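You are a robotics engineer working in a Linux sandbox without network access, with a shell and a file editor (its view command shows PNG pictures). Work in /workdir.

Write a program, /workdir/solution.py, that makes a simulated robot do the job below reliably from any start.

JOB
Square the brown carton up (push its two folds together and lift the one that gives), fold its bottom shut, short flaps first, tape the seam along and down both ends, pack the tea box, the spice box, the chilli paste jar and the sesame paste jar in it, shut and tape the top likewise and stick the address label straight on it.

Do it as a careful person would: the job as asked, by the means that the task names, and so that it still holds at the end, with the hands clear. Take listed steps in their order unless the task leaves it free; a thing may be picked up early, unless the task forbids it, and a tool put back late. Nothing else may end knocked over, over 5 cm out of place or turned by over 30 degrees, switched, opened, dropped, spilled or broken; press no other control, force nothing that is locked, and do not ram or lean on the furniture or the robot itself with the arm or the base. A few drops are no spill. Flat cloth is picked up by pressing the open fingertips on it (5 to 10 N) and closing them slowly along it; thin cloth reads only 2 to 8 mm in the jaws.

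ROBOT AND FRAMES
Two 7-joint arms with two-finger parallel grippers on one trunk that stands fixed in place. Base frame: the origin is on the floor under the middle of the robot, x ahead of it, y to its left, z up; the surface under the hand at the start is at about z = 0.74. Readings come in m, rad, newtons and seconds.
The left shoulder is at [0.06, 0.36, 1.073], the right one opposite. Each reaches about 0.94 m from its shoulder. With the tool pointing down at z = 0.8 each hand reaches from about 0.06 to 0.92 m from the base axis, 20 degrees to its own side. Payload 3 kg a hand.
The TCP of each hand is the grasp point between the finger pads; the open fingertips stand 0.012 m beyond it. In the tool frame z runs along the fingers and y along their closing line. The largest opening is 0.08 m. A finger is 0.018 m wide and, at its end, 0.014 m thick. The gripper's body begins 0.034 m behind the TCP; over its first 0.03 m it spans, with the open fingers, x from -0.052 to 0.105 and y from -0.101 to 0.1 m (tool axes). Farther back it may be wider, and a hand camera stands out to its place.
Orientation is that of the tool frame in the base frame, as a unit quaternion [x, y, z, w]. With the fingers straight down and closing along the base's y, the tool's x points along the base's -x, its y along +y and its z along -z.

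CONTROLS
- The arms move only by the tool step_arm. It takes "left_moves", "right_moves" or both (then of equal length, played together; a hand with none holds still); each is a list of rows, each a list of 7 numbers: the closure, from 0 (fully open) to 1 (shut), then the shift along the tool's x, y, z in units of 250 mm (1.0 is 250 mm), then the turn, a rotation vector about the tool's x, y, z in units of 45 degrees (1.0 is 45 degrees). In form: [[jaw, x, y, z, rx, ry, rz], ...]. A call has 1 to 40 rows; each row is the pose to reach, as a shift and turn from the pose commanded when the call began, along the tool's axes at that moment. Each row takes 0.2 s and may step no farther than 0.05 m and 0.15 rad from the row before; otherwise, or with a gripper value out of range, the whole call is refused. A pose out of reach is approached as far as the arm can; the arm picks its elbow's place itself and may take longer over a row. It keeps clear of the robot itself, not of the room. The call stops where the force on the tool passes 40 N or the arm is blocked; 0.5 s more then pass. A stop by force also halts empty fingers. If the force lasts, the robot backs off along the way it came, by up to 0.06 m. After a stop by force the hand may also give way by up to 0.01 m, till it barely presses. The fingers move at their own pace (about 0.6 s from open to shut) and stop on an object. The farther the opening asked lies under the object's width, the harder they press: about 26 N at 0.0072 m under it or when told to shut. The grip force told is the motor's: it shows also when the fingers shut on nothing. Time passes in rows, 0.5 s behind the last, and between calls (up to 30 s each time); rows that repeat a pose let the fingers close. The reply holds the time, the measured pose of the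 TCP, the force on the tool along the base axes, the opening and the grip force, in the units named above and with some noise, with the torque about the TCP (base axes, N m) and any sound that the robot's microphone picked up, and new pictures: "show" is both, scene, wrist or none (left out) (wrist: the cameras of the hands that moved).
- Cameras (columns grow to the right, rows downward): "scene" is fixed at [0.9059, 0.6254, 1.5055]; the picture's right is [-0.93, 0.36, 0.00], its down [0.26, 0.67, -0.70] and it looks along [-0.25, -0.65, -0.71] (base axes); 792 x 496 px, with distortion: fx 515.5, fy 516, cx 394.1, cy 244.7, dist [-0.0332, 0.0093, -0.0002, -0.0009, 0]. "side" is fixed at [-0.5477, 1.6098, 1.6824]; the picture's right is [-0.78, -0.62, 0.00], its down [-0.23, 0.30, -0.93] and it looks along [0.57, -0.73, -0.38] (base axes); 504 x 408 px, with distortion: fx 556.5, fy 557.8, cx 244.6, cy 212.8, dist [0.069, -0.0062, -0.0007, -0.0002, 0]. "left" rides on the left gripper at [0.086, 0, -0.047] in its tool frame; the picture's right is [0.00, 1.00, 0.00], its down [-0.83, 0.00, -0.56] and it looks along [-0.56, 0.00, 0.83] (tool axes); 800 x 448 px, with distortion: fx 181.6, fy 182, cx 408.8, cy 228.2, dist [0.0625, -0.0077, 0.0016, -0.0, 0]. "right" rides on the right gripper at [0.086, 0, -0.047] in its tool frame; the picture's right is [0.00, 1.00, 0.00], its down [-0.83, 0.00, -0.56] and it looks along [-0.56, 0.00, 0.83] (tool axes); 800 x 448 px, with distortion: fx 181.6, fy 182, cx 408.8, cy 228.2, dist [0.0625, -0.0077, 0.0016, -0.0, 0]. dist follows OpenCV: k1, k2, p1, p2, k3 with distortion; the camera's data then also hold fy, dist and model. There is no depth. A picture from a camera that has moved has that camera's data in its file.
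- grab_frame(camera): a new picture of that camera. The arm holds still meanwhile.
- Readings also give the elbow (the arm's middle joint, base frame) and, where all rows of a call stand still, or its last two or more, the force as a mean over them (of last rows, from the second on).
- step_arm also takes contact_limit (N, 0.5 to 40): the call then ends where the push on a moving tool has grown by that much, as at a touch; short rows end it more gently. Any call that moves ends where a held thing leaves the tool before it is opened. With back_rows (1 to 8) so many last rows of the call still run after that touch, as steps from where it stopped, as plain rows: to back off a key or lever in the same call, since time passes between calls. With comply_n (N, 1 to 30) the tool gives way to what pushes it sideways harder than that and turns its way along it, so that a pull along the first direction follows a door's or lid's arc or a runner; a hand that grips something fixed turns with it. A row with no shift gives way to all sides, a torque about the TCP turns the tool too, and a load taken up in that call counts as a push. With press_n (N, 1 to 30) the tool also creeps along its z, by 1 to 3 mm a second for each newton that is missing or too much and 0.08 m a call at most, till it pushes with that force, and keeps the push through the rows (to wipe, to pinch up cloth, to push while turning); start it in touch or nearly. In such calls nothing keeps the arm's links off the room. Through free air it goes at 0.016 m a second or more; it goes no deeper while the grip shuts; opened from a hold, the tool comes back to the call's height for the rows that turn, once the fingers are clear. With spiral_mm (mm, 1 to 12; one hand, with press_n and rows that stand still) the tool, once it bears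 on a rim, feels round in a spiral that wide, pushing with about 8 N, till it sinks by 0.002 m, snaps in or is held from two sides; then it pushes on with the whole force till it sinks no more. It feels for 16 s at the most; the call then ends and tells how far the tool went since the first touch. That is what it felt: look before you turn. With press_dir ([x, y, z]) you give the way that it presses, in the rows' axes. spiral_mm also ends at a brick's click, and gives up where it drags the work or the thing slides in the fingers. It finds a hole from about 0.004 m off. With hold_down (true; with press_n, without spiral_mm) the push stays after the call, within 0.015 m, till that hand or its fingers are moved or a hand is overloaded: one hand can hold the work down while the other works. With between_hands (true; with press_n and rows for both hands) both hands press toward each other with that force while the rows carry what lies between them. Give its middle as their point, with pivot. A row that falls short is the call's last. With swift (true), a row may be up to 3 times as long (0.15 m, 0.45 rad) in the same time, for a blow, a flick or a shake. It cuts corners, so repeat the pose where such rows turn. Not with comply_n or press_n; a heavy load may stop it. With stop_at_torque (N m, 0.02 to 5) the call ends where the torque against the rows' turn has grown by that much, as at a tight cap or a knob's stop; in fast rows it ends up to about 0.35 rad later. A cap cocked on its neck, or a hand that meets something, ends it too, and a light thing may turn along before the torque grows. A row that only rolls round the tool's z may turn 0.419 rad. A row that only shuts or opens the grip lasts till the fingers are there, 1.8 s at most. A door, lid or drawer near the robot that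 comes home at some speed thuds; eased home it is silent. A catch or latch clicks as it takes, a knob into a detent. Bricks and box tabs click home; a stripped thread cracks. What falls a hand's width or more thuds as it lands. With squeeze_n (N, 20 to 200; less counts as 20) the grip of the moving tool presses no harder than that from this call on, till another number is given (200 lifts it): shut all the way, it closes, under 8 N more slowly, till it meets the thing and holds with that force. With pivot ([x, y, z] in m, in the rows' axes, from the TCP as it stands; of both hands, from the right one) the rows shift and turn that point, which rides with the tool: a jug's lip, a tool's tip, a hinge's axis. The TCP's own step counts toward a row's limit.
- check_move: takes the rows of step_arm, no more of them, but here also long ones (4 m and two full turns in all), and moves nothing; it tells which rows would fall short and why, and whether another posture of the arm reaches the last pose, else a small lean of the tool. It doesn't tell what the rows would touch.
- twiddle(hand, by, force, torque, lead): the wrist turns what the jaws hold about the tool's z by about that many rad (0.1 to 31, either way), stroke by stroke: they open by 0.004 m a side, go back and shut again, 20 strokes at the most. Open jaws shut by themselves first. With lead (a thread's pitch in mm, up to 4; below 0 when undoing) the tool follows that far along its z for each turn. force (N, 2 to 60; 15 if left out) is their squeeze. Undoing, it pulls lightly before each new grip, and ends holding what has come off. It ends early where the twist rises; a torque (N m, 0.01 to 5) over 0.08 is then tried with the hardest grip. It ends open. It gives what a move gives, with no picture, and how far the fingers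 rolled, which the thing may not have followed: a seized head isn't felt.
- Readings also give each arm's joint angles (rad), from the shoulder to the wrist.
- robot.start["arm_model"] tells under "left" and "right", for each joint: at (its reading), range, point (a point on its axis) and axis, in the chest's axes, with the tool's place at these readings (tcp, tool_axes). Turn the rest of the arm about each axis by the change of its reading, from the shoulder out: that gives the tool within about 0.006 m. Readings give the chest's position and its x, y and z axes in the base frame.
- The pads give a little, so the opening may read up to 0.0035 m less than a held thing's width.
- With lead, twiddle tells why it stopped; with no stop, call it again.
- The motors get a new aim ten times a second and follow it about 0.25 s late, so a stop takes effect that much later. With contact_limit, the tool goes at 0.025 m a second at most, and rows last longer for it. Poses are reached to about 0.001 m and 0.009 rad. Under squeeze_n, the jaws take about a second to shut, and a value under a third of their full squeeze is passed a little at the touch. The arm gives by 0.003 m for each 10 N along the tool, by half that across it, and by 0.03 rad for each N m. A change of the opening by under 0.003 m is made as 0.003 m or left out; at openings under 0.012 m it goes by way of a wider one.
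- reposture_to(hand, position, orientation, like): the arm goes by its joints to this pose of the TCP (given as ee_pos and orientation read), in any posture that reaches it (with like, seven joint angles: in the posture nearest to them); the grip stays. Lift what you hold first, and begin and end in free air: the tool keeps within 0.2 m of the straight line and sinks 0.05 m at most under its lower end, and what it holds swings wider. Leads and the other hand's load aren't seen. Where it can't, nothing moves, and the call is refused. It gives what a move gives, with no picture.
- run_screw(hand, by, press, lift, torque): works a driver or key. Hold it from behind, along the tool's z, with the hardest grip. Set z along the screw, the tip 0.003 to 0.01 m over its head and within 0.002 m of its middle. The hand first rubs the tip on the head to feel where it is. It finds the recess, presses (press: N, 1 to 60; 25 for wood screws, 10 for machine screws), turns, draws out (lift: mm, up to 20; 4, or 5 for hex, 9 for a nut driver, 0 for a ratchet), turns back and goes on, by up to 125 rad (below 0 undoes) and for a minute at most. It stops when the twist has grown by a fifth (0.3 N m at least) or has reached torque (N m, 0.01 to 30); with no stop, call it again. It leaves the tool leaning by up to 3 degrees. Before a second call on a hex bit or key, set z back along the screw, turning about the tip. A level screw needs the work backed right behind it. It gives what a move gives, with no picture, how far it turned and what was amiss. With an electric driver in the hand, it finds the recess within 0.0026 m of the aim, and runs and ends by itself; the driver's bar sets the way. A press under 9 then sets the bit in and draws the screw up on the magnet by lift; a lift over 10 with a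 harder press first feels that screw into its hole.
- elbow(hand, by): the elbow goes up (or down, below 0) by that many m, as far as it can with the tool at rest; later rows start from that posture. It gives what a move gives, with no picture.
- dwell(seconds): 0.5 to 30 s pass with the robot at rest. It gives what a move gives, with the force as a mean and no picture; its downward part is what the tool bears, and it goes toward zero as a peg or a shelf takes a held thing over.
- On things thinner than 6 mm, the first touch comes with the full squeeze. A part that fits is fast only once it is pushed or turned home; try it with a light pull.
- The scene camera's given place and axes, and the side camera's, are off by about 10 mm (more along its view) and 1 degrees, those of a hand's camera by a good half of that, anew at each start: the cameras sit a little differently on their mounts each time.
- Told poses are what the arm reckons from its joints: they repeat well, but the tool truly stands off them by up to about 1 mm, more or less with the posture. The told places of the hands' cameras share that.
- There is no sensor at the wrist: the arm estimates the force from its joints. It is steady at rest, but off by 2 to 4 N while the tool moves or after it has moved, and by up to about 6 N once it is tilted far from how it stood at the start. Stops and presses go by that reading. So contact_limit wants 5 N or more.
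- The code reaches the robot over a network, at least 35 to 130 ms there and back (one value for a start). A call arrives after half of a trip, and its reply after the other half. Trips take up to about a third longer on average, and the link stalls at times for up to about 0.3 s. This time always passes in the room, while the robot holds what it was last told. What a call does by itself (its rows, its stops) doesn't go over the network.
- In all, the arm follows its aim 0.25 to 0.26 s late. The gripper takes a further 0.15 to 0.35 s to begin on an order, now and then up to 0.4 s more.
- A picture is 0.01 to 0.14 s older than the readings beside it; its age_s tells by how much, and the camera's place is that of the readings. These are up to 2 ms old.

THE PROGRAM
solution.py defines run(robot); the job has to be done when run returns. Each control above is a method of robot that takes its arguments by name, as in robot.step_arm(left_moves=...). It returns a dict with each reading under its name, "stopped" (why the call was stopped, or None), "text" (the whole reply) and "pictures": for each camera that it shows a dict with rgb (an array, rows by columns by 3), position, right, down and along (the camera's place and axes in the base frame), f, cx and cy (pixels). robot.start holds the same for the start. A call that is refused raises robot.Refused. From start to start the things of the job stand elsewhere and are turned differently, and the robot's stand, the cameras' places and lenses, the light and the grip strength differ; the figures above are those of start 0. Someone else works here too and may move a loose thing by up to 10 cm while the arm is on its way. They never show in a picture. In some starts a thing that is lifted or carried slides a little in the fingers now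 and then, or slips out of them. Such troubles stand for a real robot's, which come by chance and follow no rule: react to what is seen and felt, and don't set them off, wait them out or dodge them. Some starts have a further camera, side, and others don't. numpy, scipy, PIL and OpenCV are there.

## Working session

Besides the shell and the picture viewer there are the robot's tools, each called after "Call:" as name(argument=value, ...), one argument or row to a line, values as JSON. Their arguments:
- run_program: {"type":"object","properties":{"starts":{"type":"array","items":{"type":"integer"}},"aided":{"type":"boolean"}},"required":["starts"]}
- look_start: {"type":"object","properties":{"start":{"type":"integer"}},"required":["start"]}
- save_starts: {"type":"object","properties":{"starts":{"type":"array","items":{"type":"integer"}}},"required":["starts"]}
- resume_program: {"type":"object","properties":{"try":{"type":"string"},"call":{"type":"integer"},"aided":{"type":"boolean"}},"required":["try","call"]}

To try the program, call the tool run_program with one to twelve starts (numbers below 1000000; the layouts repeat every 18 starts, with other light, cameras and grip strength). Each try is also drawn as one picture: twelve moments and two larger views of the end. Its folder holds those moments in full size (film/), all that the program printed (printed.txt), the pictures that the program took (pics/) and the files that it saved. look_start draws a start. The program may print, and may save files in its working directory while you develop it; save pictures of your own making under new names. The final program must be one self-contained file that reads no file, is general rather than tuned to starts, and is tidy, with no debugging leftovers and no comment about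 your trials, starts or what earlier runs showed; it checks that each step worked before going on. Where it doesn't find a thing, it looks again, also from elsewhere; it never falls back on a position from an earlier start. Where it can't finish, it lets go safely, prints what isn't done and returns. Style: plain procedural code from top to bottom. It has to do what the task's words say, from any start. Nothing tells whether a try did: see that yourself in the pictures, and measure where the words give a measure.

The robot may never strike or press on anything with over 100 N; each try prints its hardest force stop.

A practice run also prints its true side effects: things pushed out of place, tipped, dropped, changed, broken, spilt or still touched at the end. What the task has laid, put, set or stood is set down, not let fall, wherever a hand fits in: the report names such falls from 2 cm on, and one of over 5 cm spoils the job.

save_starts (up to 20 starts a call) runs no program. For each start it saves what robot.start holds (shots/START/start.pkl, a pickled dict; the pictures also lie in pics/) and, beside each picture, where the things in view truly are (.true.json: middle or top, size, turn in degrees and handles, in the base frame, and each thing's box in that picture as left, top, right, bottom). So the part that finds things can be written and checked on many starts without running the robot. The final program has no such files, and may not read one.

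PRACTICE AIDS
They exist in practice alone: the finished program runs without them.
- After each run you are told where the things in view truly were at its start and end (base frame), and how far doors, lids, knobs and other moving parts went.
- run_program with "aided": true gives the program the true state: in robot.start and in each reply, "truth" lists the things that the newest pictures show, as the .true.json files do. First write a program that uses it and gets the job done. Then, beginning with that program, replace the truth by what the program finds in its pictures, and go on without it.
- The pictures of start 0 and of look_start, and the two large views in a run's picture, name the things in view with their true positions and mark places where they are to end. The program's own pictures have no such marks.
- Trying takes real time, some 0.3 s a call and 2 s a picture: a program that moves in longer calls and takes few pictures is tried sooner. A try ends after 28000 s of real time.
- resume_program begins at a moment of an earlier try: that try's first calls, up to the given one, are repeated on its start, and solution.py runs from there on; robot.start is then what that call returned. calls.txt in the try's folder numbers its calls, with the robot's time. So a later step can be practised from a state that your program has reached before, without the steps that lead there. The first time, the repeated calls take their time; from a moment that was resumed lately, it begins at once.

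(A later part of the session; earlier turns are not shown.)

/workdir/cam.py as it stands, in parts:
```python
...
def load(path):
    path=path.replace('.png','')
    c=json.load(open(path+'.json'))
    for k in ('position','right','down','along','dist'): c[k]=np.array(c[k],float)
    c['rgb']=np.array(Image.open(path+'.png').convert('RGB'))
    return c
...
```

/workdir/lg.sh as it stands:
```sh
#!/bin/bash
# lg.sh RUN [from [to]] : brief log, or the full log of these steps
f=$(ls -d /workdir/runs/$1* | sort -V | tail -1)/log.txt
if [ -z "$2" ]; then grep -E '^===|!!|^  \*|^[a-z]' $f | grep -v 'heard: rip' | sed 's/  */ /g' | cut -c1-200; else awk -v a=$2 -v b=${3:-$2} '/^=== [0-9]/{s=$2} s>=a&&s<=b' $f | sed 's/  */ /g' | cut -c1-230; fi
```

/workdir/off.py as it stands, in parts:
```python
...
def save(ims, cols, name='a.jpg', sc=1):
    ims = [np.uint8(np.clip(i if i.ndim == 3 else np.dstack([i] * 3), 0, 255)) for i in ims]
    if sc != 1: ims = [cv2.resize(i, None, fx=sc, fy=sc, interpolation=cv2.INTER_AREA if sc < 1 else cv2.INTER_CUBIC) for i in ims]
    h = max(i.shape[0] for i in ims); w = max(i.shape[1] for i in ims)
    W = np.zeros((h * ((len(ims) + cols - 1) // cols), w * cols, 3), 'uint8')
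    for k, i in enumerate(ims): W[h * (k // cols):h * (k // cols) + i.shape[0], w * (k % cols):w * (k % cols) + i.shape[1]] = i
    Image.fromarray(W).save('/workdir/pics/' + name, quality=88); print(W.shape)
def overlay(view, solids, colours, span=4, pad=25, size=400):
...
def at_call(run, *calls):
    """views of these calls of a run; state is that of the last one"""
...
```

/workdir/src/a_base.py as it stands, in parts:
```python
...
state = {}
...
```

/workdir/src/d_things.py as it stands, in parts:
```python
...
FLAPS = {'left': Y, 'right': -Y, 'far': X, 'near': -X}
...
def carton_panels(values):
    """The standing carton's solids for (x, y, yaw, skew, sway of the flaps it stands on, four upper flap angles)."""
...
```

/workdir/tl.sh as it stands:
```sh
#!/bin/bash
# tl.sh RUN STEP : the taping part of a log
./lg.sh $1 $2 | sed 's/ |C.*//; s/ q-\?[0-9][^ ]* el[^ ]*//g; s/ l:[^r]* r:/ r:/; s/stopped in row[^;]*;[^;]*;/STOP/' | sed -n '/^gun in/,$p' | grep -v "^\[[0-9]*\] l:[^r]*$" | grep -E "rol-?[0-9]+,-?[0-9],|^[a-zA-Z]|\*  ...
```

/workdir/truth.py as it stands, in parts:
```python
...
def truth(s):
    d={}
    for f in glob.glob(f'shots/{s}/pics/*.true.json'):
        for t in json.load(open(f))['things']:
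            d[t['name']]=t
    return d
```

View /workdir/pics/a.jpg

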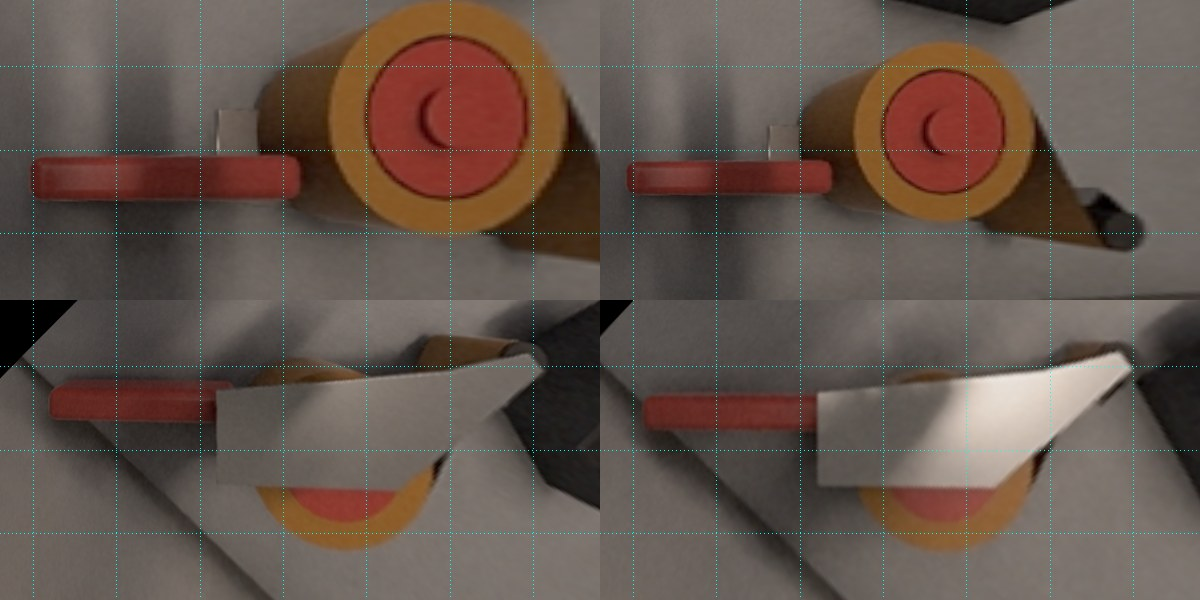

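```bash
cd /workdir && cat truth.py | head -20; python3 - <<'EOF'
from truth import truth
import numpy as np
for s in range(18):
    T=truth(s)
    f=lambda n:(' '.join('%5.0f'%(1000*x) for x in T[n]['centre'][:2])+' %4.0f'%T[n]['yaw']) if n in T else ' '*16
    print('%2d'%s,'C',f('brown carton'),'G',f('red tape gun'),'L',f('address label'))
print(truth(0)['label feeder'], sorted(truth(0)))
import pickle,glob
for d in sorted(glob.glob('runs/049*')+glob.glob('runs/063*')):
    m=pickle.loads(pickle.load(open(d+'/marks.pkl','rb'))[1]); print(d[-2:],int(d[-2:])%18, np.round(m['spots']['crosswise'],3), np.round(m['spots']['taping'],3), round(m['board'],3))
EOF
```

```text
import json,glob,pickle
def truth(s):
    d={}
    for f in glob.glob(f'shots/{s}/pics/*.true.json'):
        for t in json.load(open(f))['things']:
            d[t['name']]=t
    return d
 0 C   626    48  -62 G                  L   811  -238 -106
 1 C   618   -26 -105 G   590  -480   15 L   855  -383  -80
 2 C   684   -35 -100 G   691  -414   21 L   946  -314  -88
 3 C   545  -105  -90 G   579  -548    5 L   750  -410  -90
 4 C   642     7  -78 G                  L   929  -334  -91
 5 C   595   -55  -90 G                  L   800  -360  -90
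 6 C   577    10  -83 G   612  -458    3 L   771  -308  -88
 7 C   520    27   -2 G   616  -419    7 L   714  -240 -102
 8 C   624  -103  -83 G   678  -526   -5 L   892  -435  -74
 9 C   627    30  -71 G   709  -310   17 L   916  -255  -91
10 C   534    59  -58 G   603  -403   22 L   882  -262  -89
11 C   666   -14  -87 G                  L   923  -302  -88
12 C   464   -88  -70 G   552  -502   18 L   799  -436  -84
13 C   632  -179  -65 G   731  -587    5 L   888  -432  -86
14 C   658   -34  -74 G   697  -439    5 L   926  -340  -88
15 C   626   -36 -112 G                  L   800  -310  -90
16 C   588  -112  -84 G   633  -437   22 L   878  -414 -122
17 C   711    14 -113 G                  L   900  -260  -90Traceback (most recent call last):
  File "<stdin>", line 7, in <module>
KeyError: 'label feeder'
```

```bash
cd /workdir && python3 - <<'EOF'
import numpy as np, pickle, glob
np.set_printoptions(precision=3, suppress=True)
L={}
for d in sorted(glob.glob('runs/04[89]*')+glob.glob('runs/05*')+glob.glob('runs/063*')):
    try: m=pickle.loads(pickle.load(open(d+'/marks.pkl','rb'))[1])
    except Exception: continue
    L[int(d.split('start')[1])%18]=m
    for r,_ in pickle.load(open(d+'/replies.pkl','rb')).values():
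        for t in r.get('truth',[]):
            if t['name']=='label feeder': F=t
print(F)
for k in sorted(L): m=L[k]; print(k, m['spots']['crosswise'][:2], m['spots']['taping'], round(m['board'],3), 'G',m['places']['tape gun'],'L',m['places']['label'])
pickle.dump(L,open('layouts.pkl','wb'))
EOF
cat kin.py | head -40
```

```text
{'name': 'label feeder', 'centre': [0.826, -0.36, 0.777], 'size': [0.12, 0.118, 0.075], 'yaw': -90.0, 'tilt': 0, 'foot_top_z': [0.74, 0.815]}
0 [0.581 0.162] [ 0.6   0.03 -1.75] 0.978 G [ 0.718 -0.412 -2.667] L [  0.81   -0.238 -16.193]
1 [0.56 0.03] [ 0.58  0.03 -0.35] 0.961 G [ 0.59  -0.479 14.921] L [ 0.854 -0.383  9.641]
2 [0.629 0.087] [ 0.6   0.03 -1.75] 1.002 G [ 0.691 -0.414 20.855] L [ 0.945 -0.313  1.697]
3 [0.56 0.03] [ 0.58  0.03 -0.35] 0.86 G [ 0.58  -0.549  5.246] L [ 0.751 -0.411 -0.006]
4 [0.629 0.065] [ 0.6   0.03 -1.75] 1.045 G [ 0.693 -0.474  3.9  ] L [ 0.931 -0.335 -0.69 ]
5 [0.56  0.041] [ 0.58  0.03 -0.35] 0.91 G [ 0.629 -0.496  4.917] L [ 0.8   -0.359  0.098]
6 [0.56  0.091] [0.56 0.03 1.05] 0.813 G [ 0.612 -0.459  3.311] L [ 0.771 -0.309  2.301]
8 [0.581 0.03 ] [ 0.6   0.03 -1.75] 0.907 G [ 0.678 -0.526 -5.269] L [ 0.892 -0.436 15.564]
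9 [0.629 0.163] [ 0.6   0.03 -1.75] 1.012 G [ 0.708 -0.311 17.65 ] L [ 0.916 -0.255 -1.334]
11 [0.677 0.099] [ 0.637  0.03  -4.34 ] 1.064 G [ 0.876 -0.45   1.226] L [ 0.921 -0.301  2.12 ]
16 [0.56 0.04] [0.56 0.03 1.05] 0.896 G [ 0.633 -0.436 22.393] L [  0.877  -0.413 -32.12 ]
17 [0.629 0.141] [ 0.6   0.03 -1.75] 1.008 G [ 0.729 -0.398  5.032] L [ 0.901 -0.259 -0.041]
import numpy as np
exec(open('/workdir/dev/lib0.py').read())
LO=np.array([-2.862,-1.728,-2.862,.105,-2.862,-.576,-3.648]); HI=np.array([2.862,1.728,2.862,3.037,2.862,3.124,2.077])
def nrm(v): return v/np.linalg.norm(v,axis=-1,keepdims=True)
def dot(a,b): return (a*b).sum(-1)
def ik(h,p,R):
    """all solutions (n,7) in reading convention, elbows, wrists"""
    if h=='left':
        M=np.diag([1,-1,1.]); p=M@p; R=M@R@M
    sh=V(.06,-.36,1.073); z=R[:,2]
    q7=np.linspace(LO[6],HI[6],116)
    x6=-R[:,0]*np.cos(q7)[:,None]+R[:,1]*np.sin(q7)[:,None]
    a6=np.cross(x6,z)
    w=p-.207*z-.088*x6; d=w-sh; L=np.linalg.norm(d,axis=1); dn=d/L[:,None]
    l1,l2=np.hypot(.316,.0825),np.hypot(.384,.0825)
    out=[]
    with np.errstate(invalid='ignore'):
        g=np.arccos((l1*l1+l2*l2-L*L)/(2*l1*l2))
        q4=2*np.pi-np.arctan2(.316,.0825)-np.arctan2(.384,.0825)-g
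        b=np.arccos((L*L+l2*l2-l1*l1)/(2*L*l2))+np.arctan2(.0825,.384)
        u,v=dot(dn,x6),dn@z
        for s in (1,-1):
            ph=np.arctan2(v,u)+s*np.arccos(np.cos(b)/np.hypot(u,v))
            z5=x6*np.cos(ph)[:,None]+z*np.sin(ph)[:,None]
            q6=(np.pi/2-ph+1.8)%(2*np.pi)-1.8
            a4=nrm(np.cross(dn,z5))
            q5=np.arctan2(dot(np.cross(a4,a6),z5),dot(a4,a6))
            e=w-.384*z5+.0825*np.cross(a4,z5)
            z3=z5*np.cos(q4)[:,None]-np.cross(a4,z5)*np.sin(q4)[:,None]
            for s2 in (1,-1):
                q2=s2*np.arccos(z3[:,2]); q1=np.arctan2(s2*z3[:,1],s2*z3[:,0])
                a2=np.stack([-np.sin(q1),np.cos(q1),0*q1],1)
                q3=np.arctan2(dot(np.cross(a2,a4),z3),dot(a2,a4))
                out.append(np.column_stack([q1,q2,q3,q4,q5,q6,q7,e,w]))
    o=np.vstack(out); o=o[~np.isnan(o).any(1)]
    if h=='left': o[:,[8,11]]*=-1
    return o
def best(h,p,R,zmin=1.0):
    o=ik(h,p,R)
    o=o[o[:,9]>zmin]
```

```bash
cd /workdir && ./tl.sh 063_start21 18 | head -42; python3 - <<'EOF'
exec(open('/workdir/off.py').read())
import re
L=open('runs/063_start21/log.txt').read().split('\n')
ims=[]
for i,l in enumerate(L):
    if 'carton False' in l:
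        n=next(int(re.match(r'\[(\d+)',x).group(1)) for x in L[i::-1] if '|C' in x or '|' in x); print(n)
        vs=at_call('063_start21',n); c=state['carton']
        if len(ims)<4: ims+=[overlay(v,carton_panels((*c['pose'],c['skew'],0,*(c['flaps'][f] for f in FLAPS))),'brown orange',size=300) for v in vs]
    if l.startswith('tape') and ' 0 0 0' in l:
        ns=[int(re.match(r'\[(\d+)',x).group(1)) for x in L[i-4:i] if '|' in x]; print(ns)
        for n in ns: ims+=[cv2.resize(v['rgb'][40:340,250:550],(300,300)) for v in at_call('063_start21',n)]
save(ims,3)
EOF
```

```text
gun in hand [-0.1 0.4 0. ] 0.67
[271] e0,1,2 F3,-2,-7 w22 !!rol136,1,41 T0.33 a-0.2 
[272] F4,-2,-7 w22 !!rol132,0,-54 T0.54 a-0.4 
[273] F3,-2,-7 w22 !!rol132,0,-54 T0.55 a-0.3 
[274] F3,-3,-7 w22 !!rol125,-0,-54 T0.43 a-0.3 
[275] e3,-2,2 F9,-2,-7 w22 !!rip; rol113,-0,-50 T-0.45 a-1.9 
[276] e4,-1,3 F9,-2,-6 w23 !!rol110,0,-49 T-0.60 a-2.0 
[277] e4,-2,3 F9,-2,-6 w23 !!rol107,-0,-49 T-0.73 a-2.1 
[278] e3,-1,2 F10,-2,-7 w23 !!snap, rip; rol103,0,-50 T-0.71 a-2.1 
[279] e4,-1,2 F10,-1,-7 w24 !!rol100,0,-50 T-0.74 a-2.1 
[280] F4,-3,-9 w22 !!snap, rip, rip; rol103,1,24 T0.39 a0.1 
[281] e1,-0,10 F4,-3,-5 w22 !!rip; stopped in row 11 (right hand): the force on the tool changed by 
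slid 1.3
[283] e-1,0,3 F4,-2,3 w22 !!rip, rip; rol34,0,12 T0.65 a0.2 
[284] l:580,93,883 F-2,-1,1 w80 !!rip 
[286] e-0,-1,2 F4,-3,3 w22 !!rip, rip; rol-99,-1,11 T-0.09 a-1.1 
[288] e-0,-1,-2 F3,-2,-7 w22 !!snap; rol-123,-0,-8 T0.38 a0.1 
[289] e-1,-1,-2 F2,-2,-8 w22 !!rol-123,-0,-8 T0.35 a-0.0 
[290] F5,-2,-8 w22 !!rol-124,-0,-17 T0.42 a-0.2 
[291] e-3,-0,-3 F-4,-2,-6 w23 !!rol-115,-0,-8 T1.28 a1.3 
[292] e-3,-0,-3 F-2,-2,-6 w24 !!rol-113,-1,-43 T1.01 a1.2 
[293] F4,-3,-9 w24 !!rol-124,-0,-16 T0.48 a-0.4 
[294] e-1,-1,-2 F1,-2,-7 w24 !!rol-113,-1,-6 T0.90 a0.4 
[295] e-3,-1,-3 F-4,-1,-7 w24 !!rol-113,-1,-9 T1.28 a1.3 
[296] e-4,-0,-3 F-4,-3,-7 w24 !!rol-112,-1,-45 T1.22 a1.4 
[297] e-3,-0,-2 F-4,-2,-5 w24 !!rol-106,-1,-49 T1.42 a1.1 
[298] e-4,0,-0 F-8,-4,-2 w24 !!rol-106,2,-48 T1.46 a0.9 
[299] e-5,1,1 F-10,-3,3 w25 !!rol-107,2,-47 T1.29 a1.0 
[300] e-6,1,3 F-12,-4,9 w26 !!rol-106,3,-47 T1.26 a0.8 
[301] e-6,2,5 F-12,-3,15 w27 !!rol-106,5,-46 T1.32 a1.0 
[302] e-0,-2,-2 F3,-3,-7 w23 !!rol-139,-2,-57 T0.33 a-0.2 
[303] e0,-1,-2 F4,-2,-7 w23 !!rol-139,-1,-57 T0.39 a-0.1 
 * gun 585,-549 7.6 (87 91) true 584,-550,769 y7 t0 
tape 4 5 4 5 5 5 4 5 6 6 5 6 5 5 5 0 0 0 0 0 0 0 0 0 0 0 5 7 7 6
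failed tape_seam:1413 < go:1652 RuntimeError: the tape has gaps
Trying again to tape the top: the tape has gaps.
 * gun 585,-550 7.7 (86 91) true 584,-550,769 y7 t0 
[331] F3,-2,-7 w22 !!rol60,1,90 T0.36 a-0.1 
[332] F4,-2,-7 w22 !!rol60,1,89 T0.41 a-0.2
[333] F4,-2,-7 w22 !!rol60,1,89 T0.48 a-0.2
gun in hand [ 0.2 0.7 -0.4] 0.66
[334] F3,-2,-8 w22 !!rol135,-1,40 T0.39 a-0.3 
[316, 318]
(300, 900, 3)
```

View /workdir/pics/a.jpg

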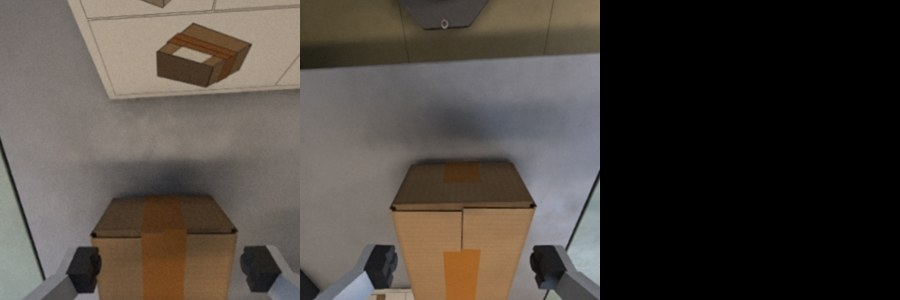

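```bash
cd /workdir && cat > snd.sh <<'EOF'
#!/bin/bash
# snd.sh RUN : sounds of each taping, by roller place
for d in $(ls -d /workdir/runs/$1* | sort -V); do awk -v d=$(basename $d) '/^=== /{s=$2} /^gun in hand/{printf "\n%s %s:", d, s} /heard: .*rol-?[0-9]/{match($0,/heard: [a-z, ]*/); h=substr($0,RSTART+7,RLENGTH-7); gsub(/rip/,"r",h); gsub(/snap/,"S",h); gsub(/[, ]/,"",h); match($0,/rol-?[0-9]+,-?[0-9]+,-?[0-9]+/); split(substr($0,RSTART+3,RLENGTH-3),p,","); n=split($0,a," w"); printf " %s@%s,%s/%d", h, p[1], p[3], a[n]+0}' $d/log.txt; done; echo
EOF
chmod +x snd.sh; ./snd.sh 063; ./snd.sh 05[4-8]; ./lg.sh 063_start21 18 | sed -n '/^\[283/,/^\[289/p' | cut -c1-150
```

```text
063_start19 8: rr@102,23/22 rr@33,11/22 rrrr@-98,11/22 r@-118,-14/22 r@-109,-50/22 S@-107,-53/23
063_start19 18: rSr@119,-52/22 Sr@115,-52/22 Srr@101,24/22 rr@36,12/22 rrrr@-97,11/22 r@-119,-15/22 rSr@-117,-50/22 S@-114,-53/22
063_start20 8: rr@102,23/22 rr@36,12/22 rrrr@-98,11/22 r@-118,-15/22 r@-113,-50/22 S@-111,-54/23
063_start21 8: rr@102,22/22 rr@36,12/22 rrrr@-97,11/22 r@-121,-8/22 r@-107,-42/24 S@-101,-47/24
063_start21 18: r@113,-50/22 Sr@103,-50/23 Srr@103,24/22 rr@34,12/22 rr@-99,11/22 S@-123,-8/22
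063_start21 18: r@113,-51/22 Sr@109,-51/23 Srr@102,22/22 rr@36,12/22 rrrr@-97,11/22 r@-113,-7/23 rSr@-112,-43/24 S@-106,-48/24
063_start22 8: rr@102,22/22 rr@34,12/22 rrrr@-98,12/22 r@-119,-14/22 r@-113,-50/22 S@-110,-52/23
063_start22 18: r@118,-53/22 Srr@101,24/22 rr@37,12/22 rrrr@-97,12/22 r@-123,-10/22 rSr@-117,-51/23 S@-114,-53/23
063_start23 8: rr@103,23/22 rr@35,12/22 rrrr@-99,11/22 r@-122,-8/22 r@-108,-43/24 S@-103,-48/24
063_start23 18: rSrSr@110,-50/23 Srr@102,23/22 rr@35,12/22 rrrr@-100,11/22 r@-115,-8/23 rSr@-109,-43/24 S@-105,-48/24

054_start34 8: rr@102,23/22 rr@34,12/22 rrrr@-101,10/22 r@-97,24/27 r@-92,-1/28 S@-73,-17/29
055_start19 8: rr@101,23/22 rr@35,11/22 rrrr@-99,11/22 r@-116,-13/22 S@-83,61/22
055_start19 8: r@118,-52/22 r@102,23/22 rr@36,12/22 rrrr@-97,11/22 r@-121,-9/22 r@-100,9/22 S@-81,67/22
055_start22 8: rr@102,23/22 rr@36,12/22 rrrr@-97,12/22 r@-123,-11/22 r@-116,-15/22 r@-101,7/22 S@-81,72/22
055_start26 8: rr@102,23/22 rr@35,12/22 rrrr@-98,10/22 r@-96,24/28 r@-94,-7/28 S@-76,-21/29
055_start29 8: rr@102,22/22 rr@35,12/22 rrrr@-97,11/22 r@-116,-14/22 r@-103,5/22 S@-82,67/22
055_start29 8: rr@102,24/22 rr@35,12/22 rrrr@-100,11/22 r@-118,-15/22 r@-105,7/22 S@-82,67/22
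057_start19 8: rr@102,23/22 rr@36,12/22 rrrr@-91,11/22 S@2,140/22
057_start19 8: rr@101,23/22 rr@37,12/22 rrrr@-89,11/22 S@1,139/22
057_start19 8: r@119,-52/22 r@101,23/22 rr@36,12/22 rrrr@-88,11/22 S@2,140/22
057_start26 8: r@79,-35/27 r@101,24/22 rr@36,12/22 rrrr@-90,10/22 S@7,140/22
057_start26 8: rr@102,23/22 rr@35,12/22 rrrr@-92,11/22 S@6,141/22
057_start26 8: rr@102,23/22 rr@35,12/22 rrrr@-91,11/22 S@6,140/22
057_start29 8: rr@101,23/22 rr@36,12/22 rrrr@-88,12/22 S@13,137/22
057_start29 8: rr@102,23/22 rr@36,12/22 rrrr@-89,11/22 S@12,140/22
057_start29 8: rr@102,23/22 rr@35,12/22 rrrr@-92,11/22 S@14,140/22
058_start19 8: rr@100,23/22 rr@36,12/22 rrrr@-96,11/22 r@-117,-14/22 r@-114,-46/22 S@-110,-49/22
058_start26 8: r@102,22/22 rr@37,12/22 rrrr@-98,11/22 r@-94,27/28 S@-74,-19/29
058_start26 8: rr@102,23/22 rr@35,12/22 rrrr@-101,10/22 r@-96,27/28 r@-94,-4/29 S@-76,-18/29
[283] l:510,29,857 e1,0,5 F-4,4,13 w52 r:665,28,1038 e-1,0,3 F4,-2,3 w22 !!heard: rip, rip; rol34,0,12 T0.65 a0.2 
[284] l:580,93,883 F-2,-1,1 w80 !!heard: rip 
[285] l:581,92,859 e1,-1,6 F-2,-1,16 w80 
[286] l:582,93,859 e2,-0,6 F-2,-1,16 w80 r:446,28,1041 e-0,-1,2 F4,-3,3 w22 !!heard: rip, rip; rol-99,-1,11 T-0.09 a-1.1 
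[287] l:622,92,859 e2,-1,6 F-3,-1,16 w80 
[288] l:622,93,859 e2,-1,6 F-1,-0,14 w80 r:317,28,963 e-0,-1,-2 F3,-2,-7 w22 q0.0,-0.1,0.8,2.8,2.6,1.1,-0.7 el73,-300,1394 !!heard: snap; rol-123,-0,-
[289] l:622,85,858 e1,-1,6 F-3,-1,16 w80 r:316,28,962 e-1,-1,-2 F2,-2,-8 w22 q0.0,-0.1,0.8,2.8,2.6,1.1,-0.7 el74,-300,1394 !!rol-123,-0,-8 T0.35 a-0.0
```

```bash
cd /workdir && for s in 21 23 19 22; do ./lg.sh 063_start$s 17 18 | grep -E "\* carton" | cut -c1-90; echo; done; ./lg.sh 063_start21 18 | sed -n '/^\[269/,/^\[283/p' | grep " l:" | cut -c1-200
```

```text
 * carton True 556,41 y0.1 sk-1.3 43/53/85/87 (77 -0) true 557,43,748 y180 t 88 b:90/90/./
 * carton True 580,29 y-0.1 sk-1.2 43/49/85/87 (80 0) true 582,30,748 y180 t 88 b:90/90/./
 * carton True 580,38 y-2.8 sk-1.5 84/82/83/85 (91 0) true 582,39,748 y177 t 88 b:90/90/./
 * carton True 581,38 y-3.0 sk-1.5 84/82/83/85 (93 0) true 582,39,748 y177 t 88 b:90/90/./
 * carton True 580,40 y-2.2 sk-1.5 82/82/83/85 (90 0) true 582,40,748 y178 t 88 b:90/90/./
 * carton True 580,39 y-2.3 sk-1.5 81/81/83/85 (90 0) true 582,40,748 y178 t 88 b:90/90/./

 * carton True 555,39 y1.2 sk-2.5 44/49/85/85 (92 0) true 559,39,748 y-179 t 87 b:90/90/./
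 * carton True 580,31 y-0.2 sk-2.7 44/49/85/85 (88 -0) true 584,31,748 y180 t 88 b:90/90/.
 * carton True 580,32 y0.5 sk-2.7 81/83/84/85 (95 -0) true 584,32,748 y-180 t 87 b:90/90/.
 * carton True 580,32 y0.4 sk-2.6 81/83/84/85 (95 0) true 584,32,748 y-180 t 87 b:90/90/./

 * carton True 554,31 y0.2 sk-2.4 45/48/85/85 (92 0) true 558,30,748 y-180 t 88 b:90/90/./
 * carton True 580,31 y-0.5 sk-2.3 42/49/85/84 (91 -0) true 584,30,748 y180 t 88 b:90/90/.
 * carton True 581,33 y0.2 sk-2.4 80/82/83/83 (94 0) true 584,32,748 y-180 t 88 b:90/90/./
 * carton True 581,33 y0.2 sk-2.2 82/82/84/84 (95 0) true 584,32,748 y-180 t 88 b:90/90/./

 * carton True 572,33 y0.2 sk-2.3 43/50/85/85 (94 0) true 575,34,748 y-180 t 88 b:90/90/./
 * carton True 600,29 y-1.7 sk-2.3 43/50/84/84 (95 -0) true 603,30,748 y178 t 88 b:90/90/.
 * carton True 600,32 y-1.0 sk-1.8 80/80/84/84 (92 -0) true 603,33,748 y179 t 87 b:90/90/.
 * carton True 600,32 y-1.1 sk-1.9 79/80/83/84 (92 -0) true 603,33,748 y179 t 87 b:90/90/.

[269] l:601,229,1105 F-2,-2,-0 w80 r:659,28,1122 F4,-2,-8 w22 !!rol62,0,91 T0.27 a-0.3 |C582,-46,792 y180 t90 I582,30,748 w88 b:././90/. t:48/43/88/88
[270] l:470,139,1106 F-2,-1,-1 w80 r:658,28,1122 F4,-2,-8 w22 !!rol60,1,91 T0.21 a-0.1 |C582,-46,792 y180 t90 I582,30,748 w88 b:././90/. t:48/43/88/88
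[271] l:509,28,932 F-0,-0,0 w52 r:750,29,1071 e0,1,2 F3,-2,-7 w22 !!rol136,1,41 T0.33 a-0.2 
[272] l:510,29,866 e0,-0,2 F-2,-0,8 w52 r:761,28,972 F4,-2,-7 w22 !!rol132,0,-54 T0.54 a-0.4 
[273] l:510,29,857 e0,0,5 F-2,-0,11 w51 r:761,28,971 F3,-2,-7 w22 !!rol132,0,-54 T0.55 a-0.3 
[274] l:510,29,857 e0,0,5 F-2,-1,11 w51 r:754,28,972 F3,-3,-7 w22 !!rol125,-0,-54 T0.43 a-0.3 
[275] l:510,29,857 e0,0,5 F-2,-1,11 w51 r:754,27,972 e3,-2,2 F9,-2,-7 w22 !!heard: rip; rol113,-0,-50 T-0.45 a-1.9 
[276] l:510,29,857 e0,0,5 F-2,-0,11 w51 r:751,27,973 e4,-1,3 F9,-2,-6 w23 !!rol110,0,-49 T-0.60 a-2.0 
[277] l:510,29,857 e0,0,5 F-2,-0,12 w51 r:747,27,973 e4,-2,3 F9,-2,-6 w23 !!rol107,-0,-49 T-0.73 a-2.1 
[278] l:510,29,857 e0,0,5 F-2,-1,12 w51 r:744,27,972 e3,-1,2 F10,-2,-7 w23 !!heard: snap, rip; rol103,0,-50 T-0.71 a-2.1 
[279] l:510,29,857 e0,0,5 F-2,-0,12 w51 r:741,27,973 e4,-1,2 F10,-1,-7 w24 !!rol100,0,-50 T-0.74 a-2.1 
[280] l:510,29,857 e0,0,5 F-2,-1,10 w51 r:733,28,1050 F4,-3,-9 w22 !!heard: snap, rip, rip; rol103,1,24 T0.39 a0.1 
[282] l:510,29,857 e1,0,5 F-4,4,13 w52 
[283] l:510,29,857 e1,0,5 F-4,4,13 w52 r:665,28,1038 e-1,0,3 F4,-2,3 w22 !!heard: rip, rip; rol34,0,12 T0.65 a0.2 
```

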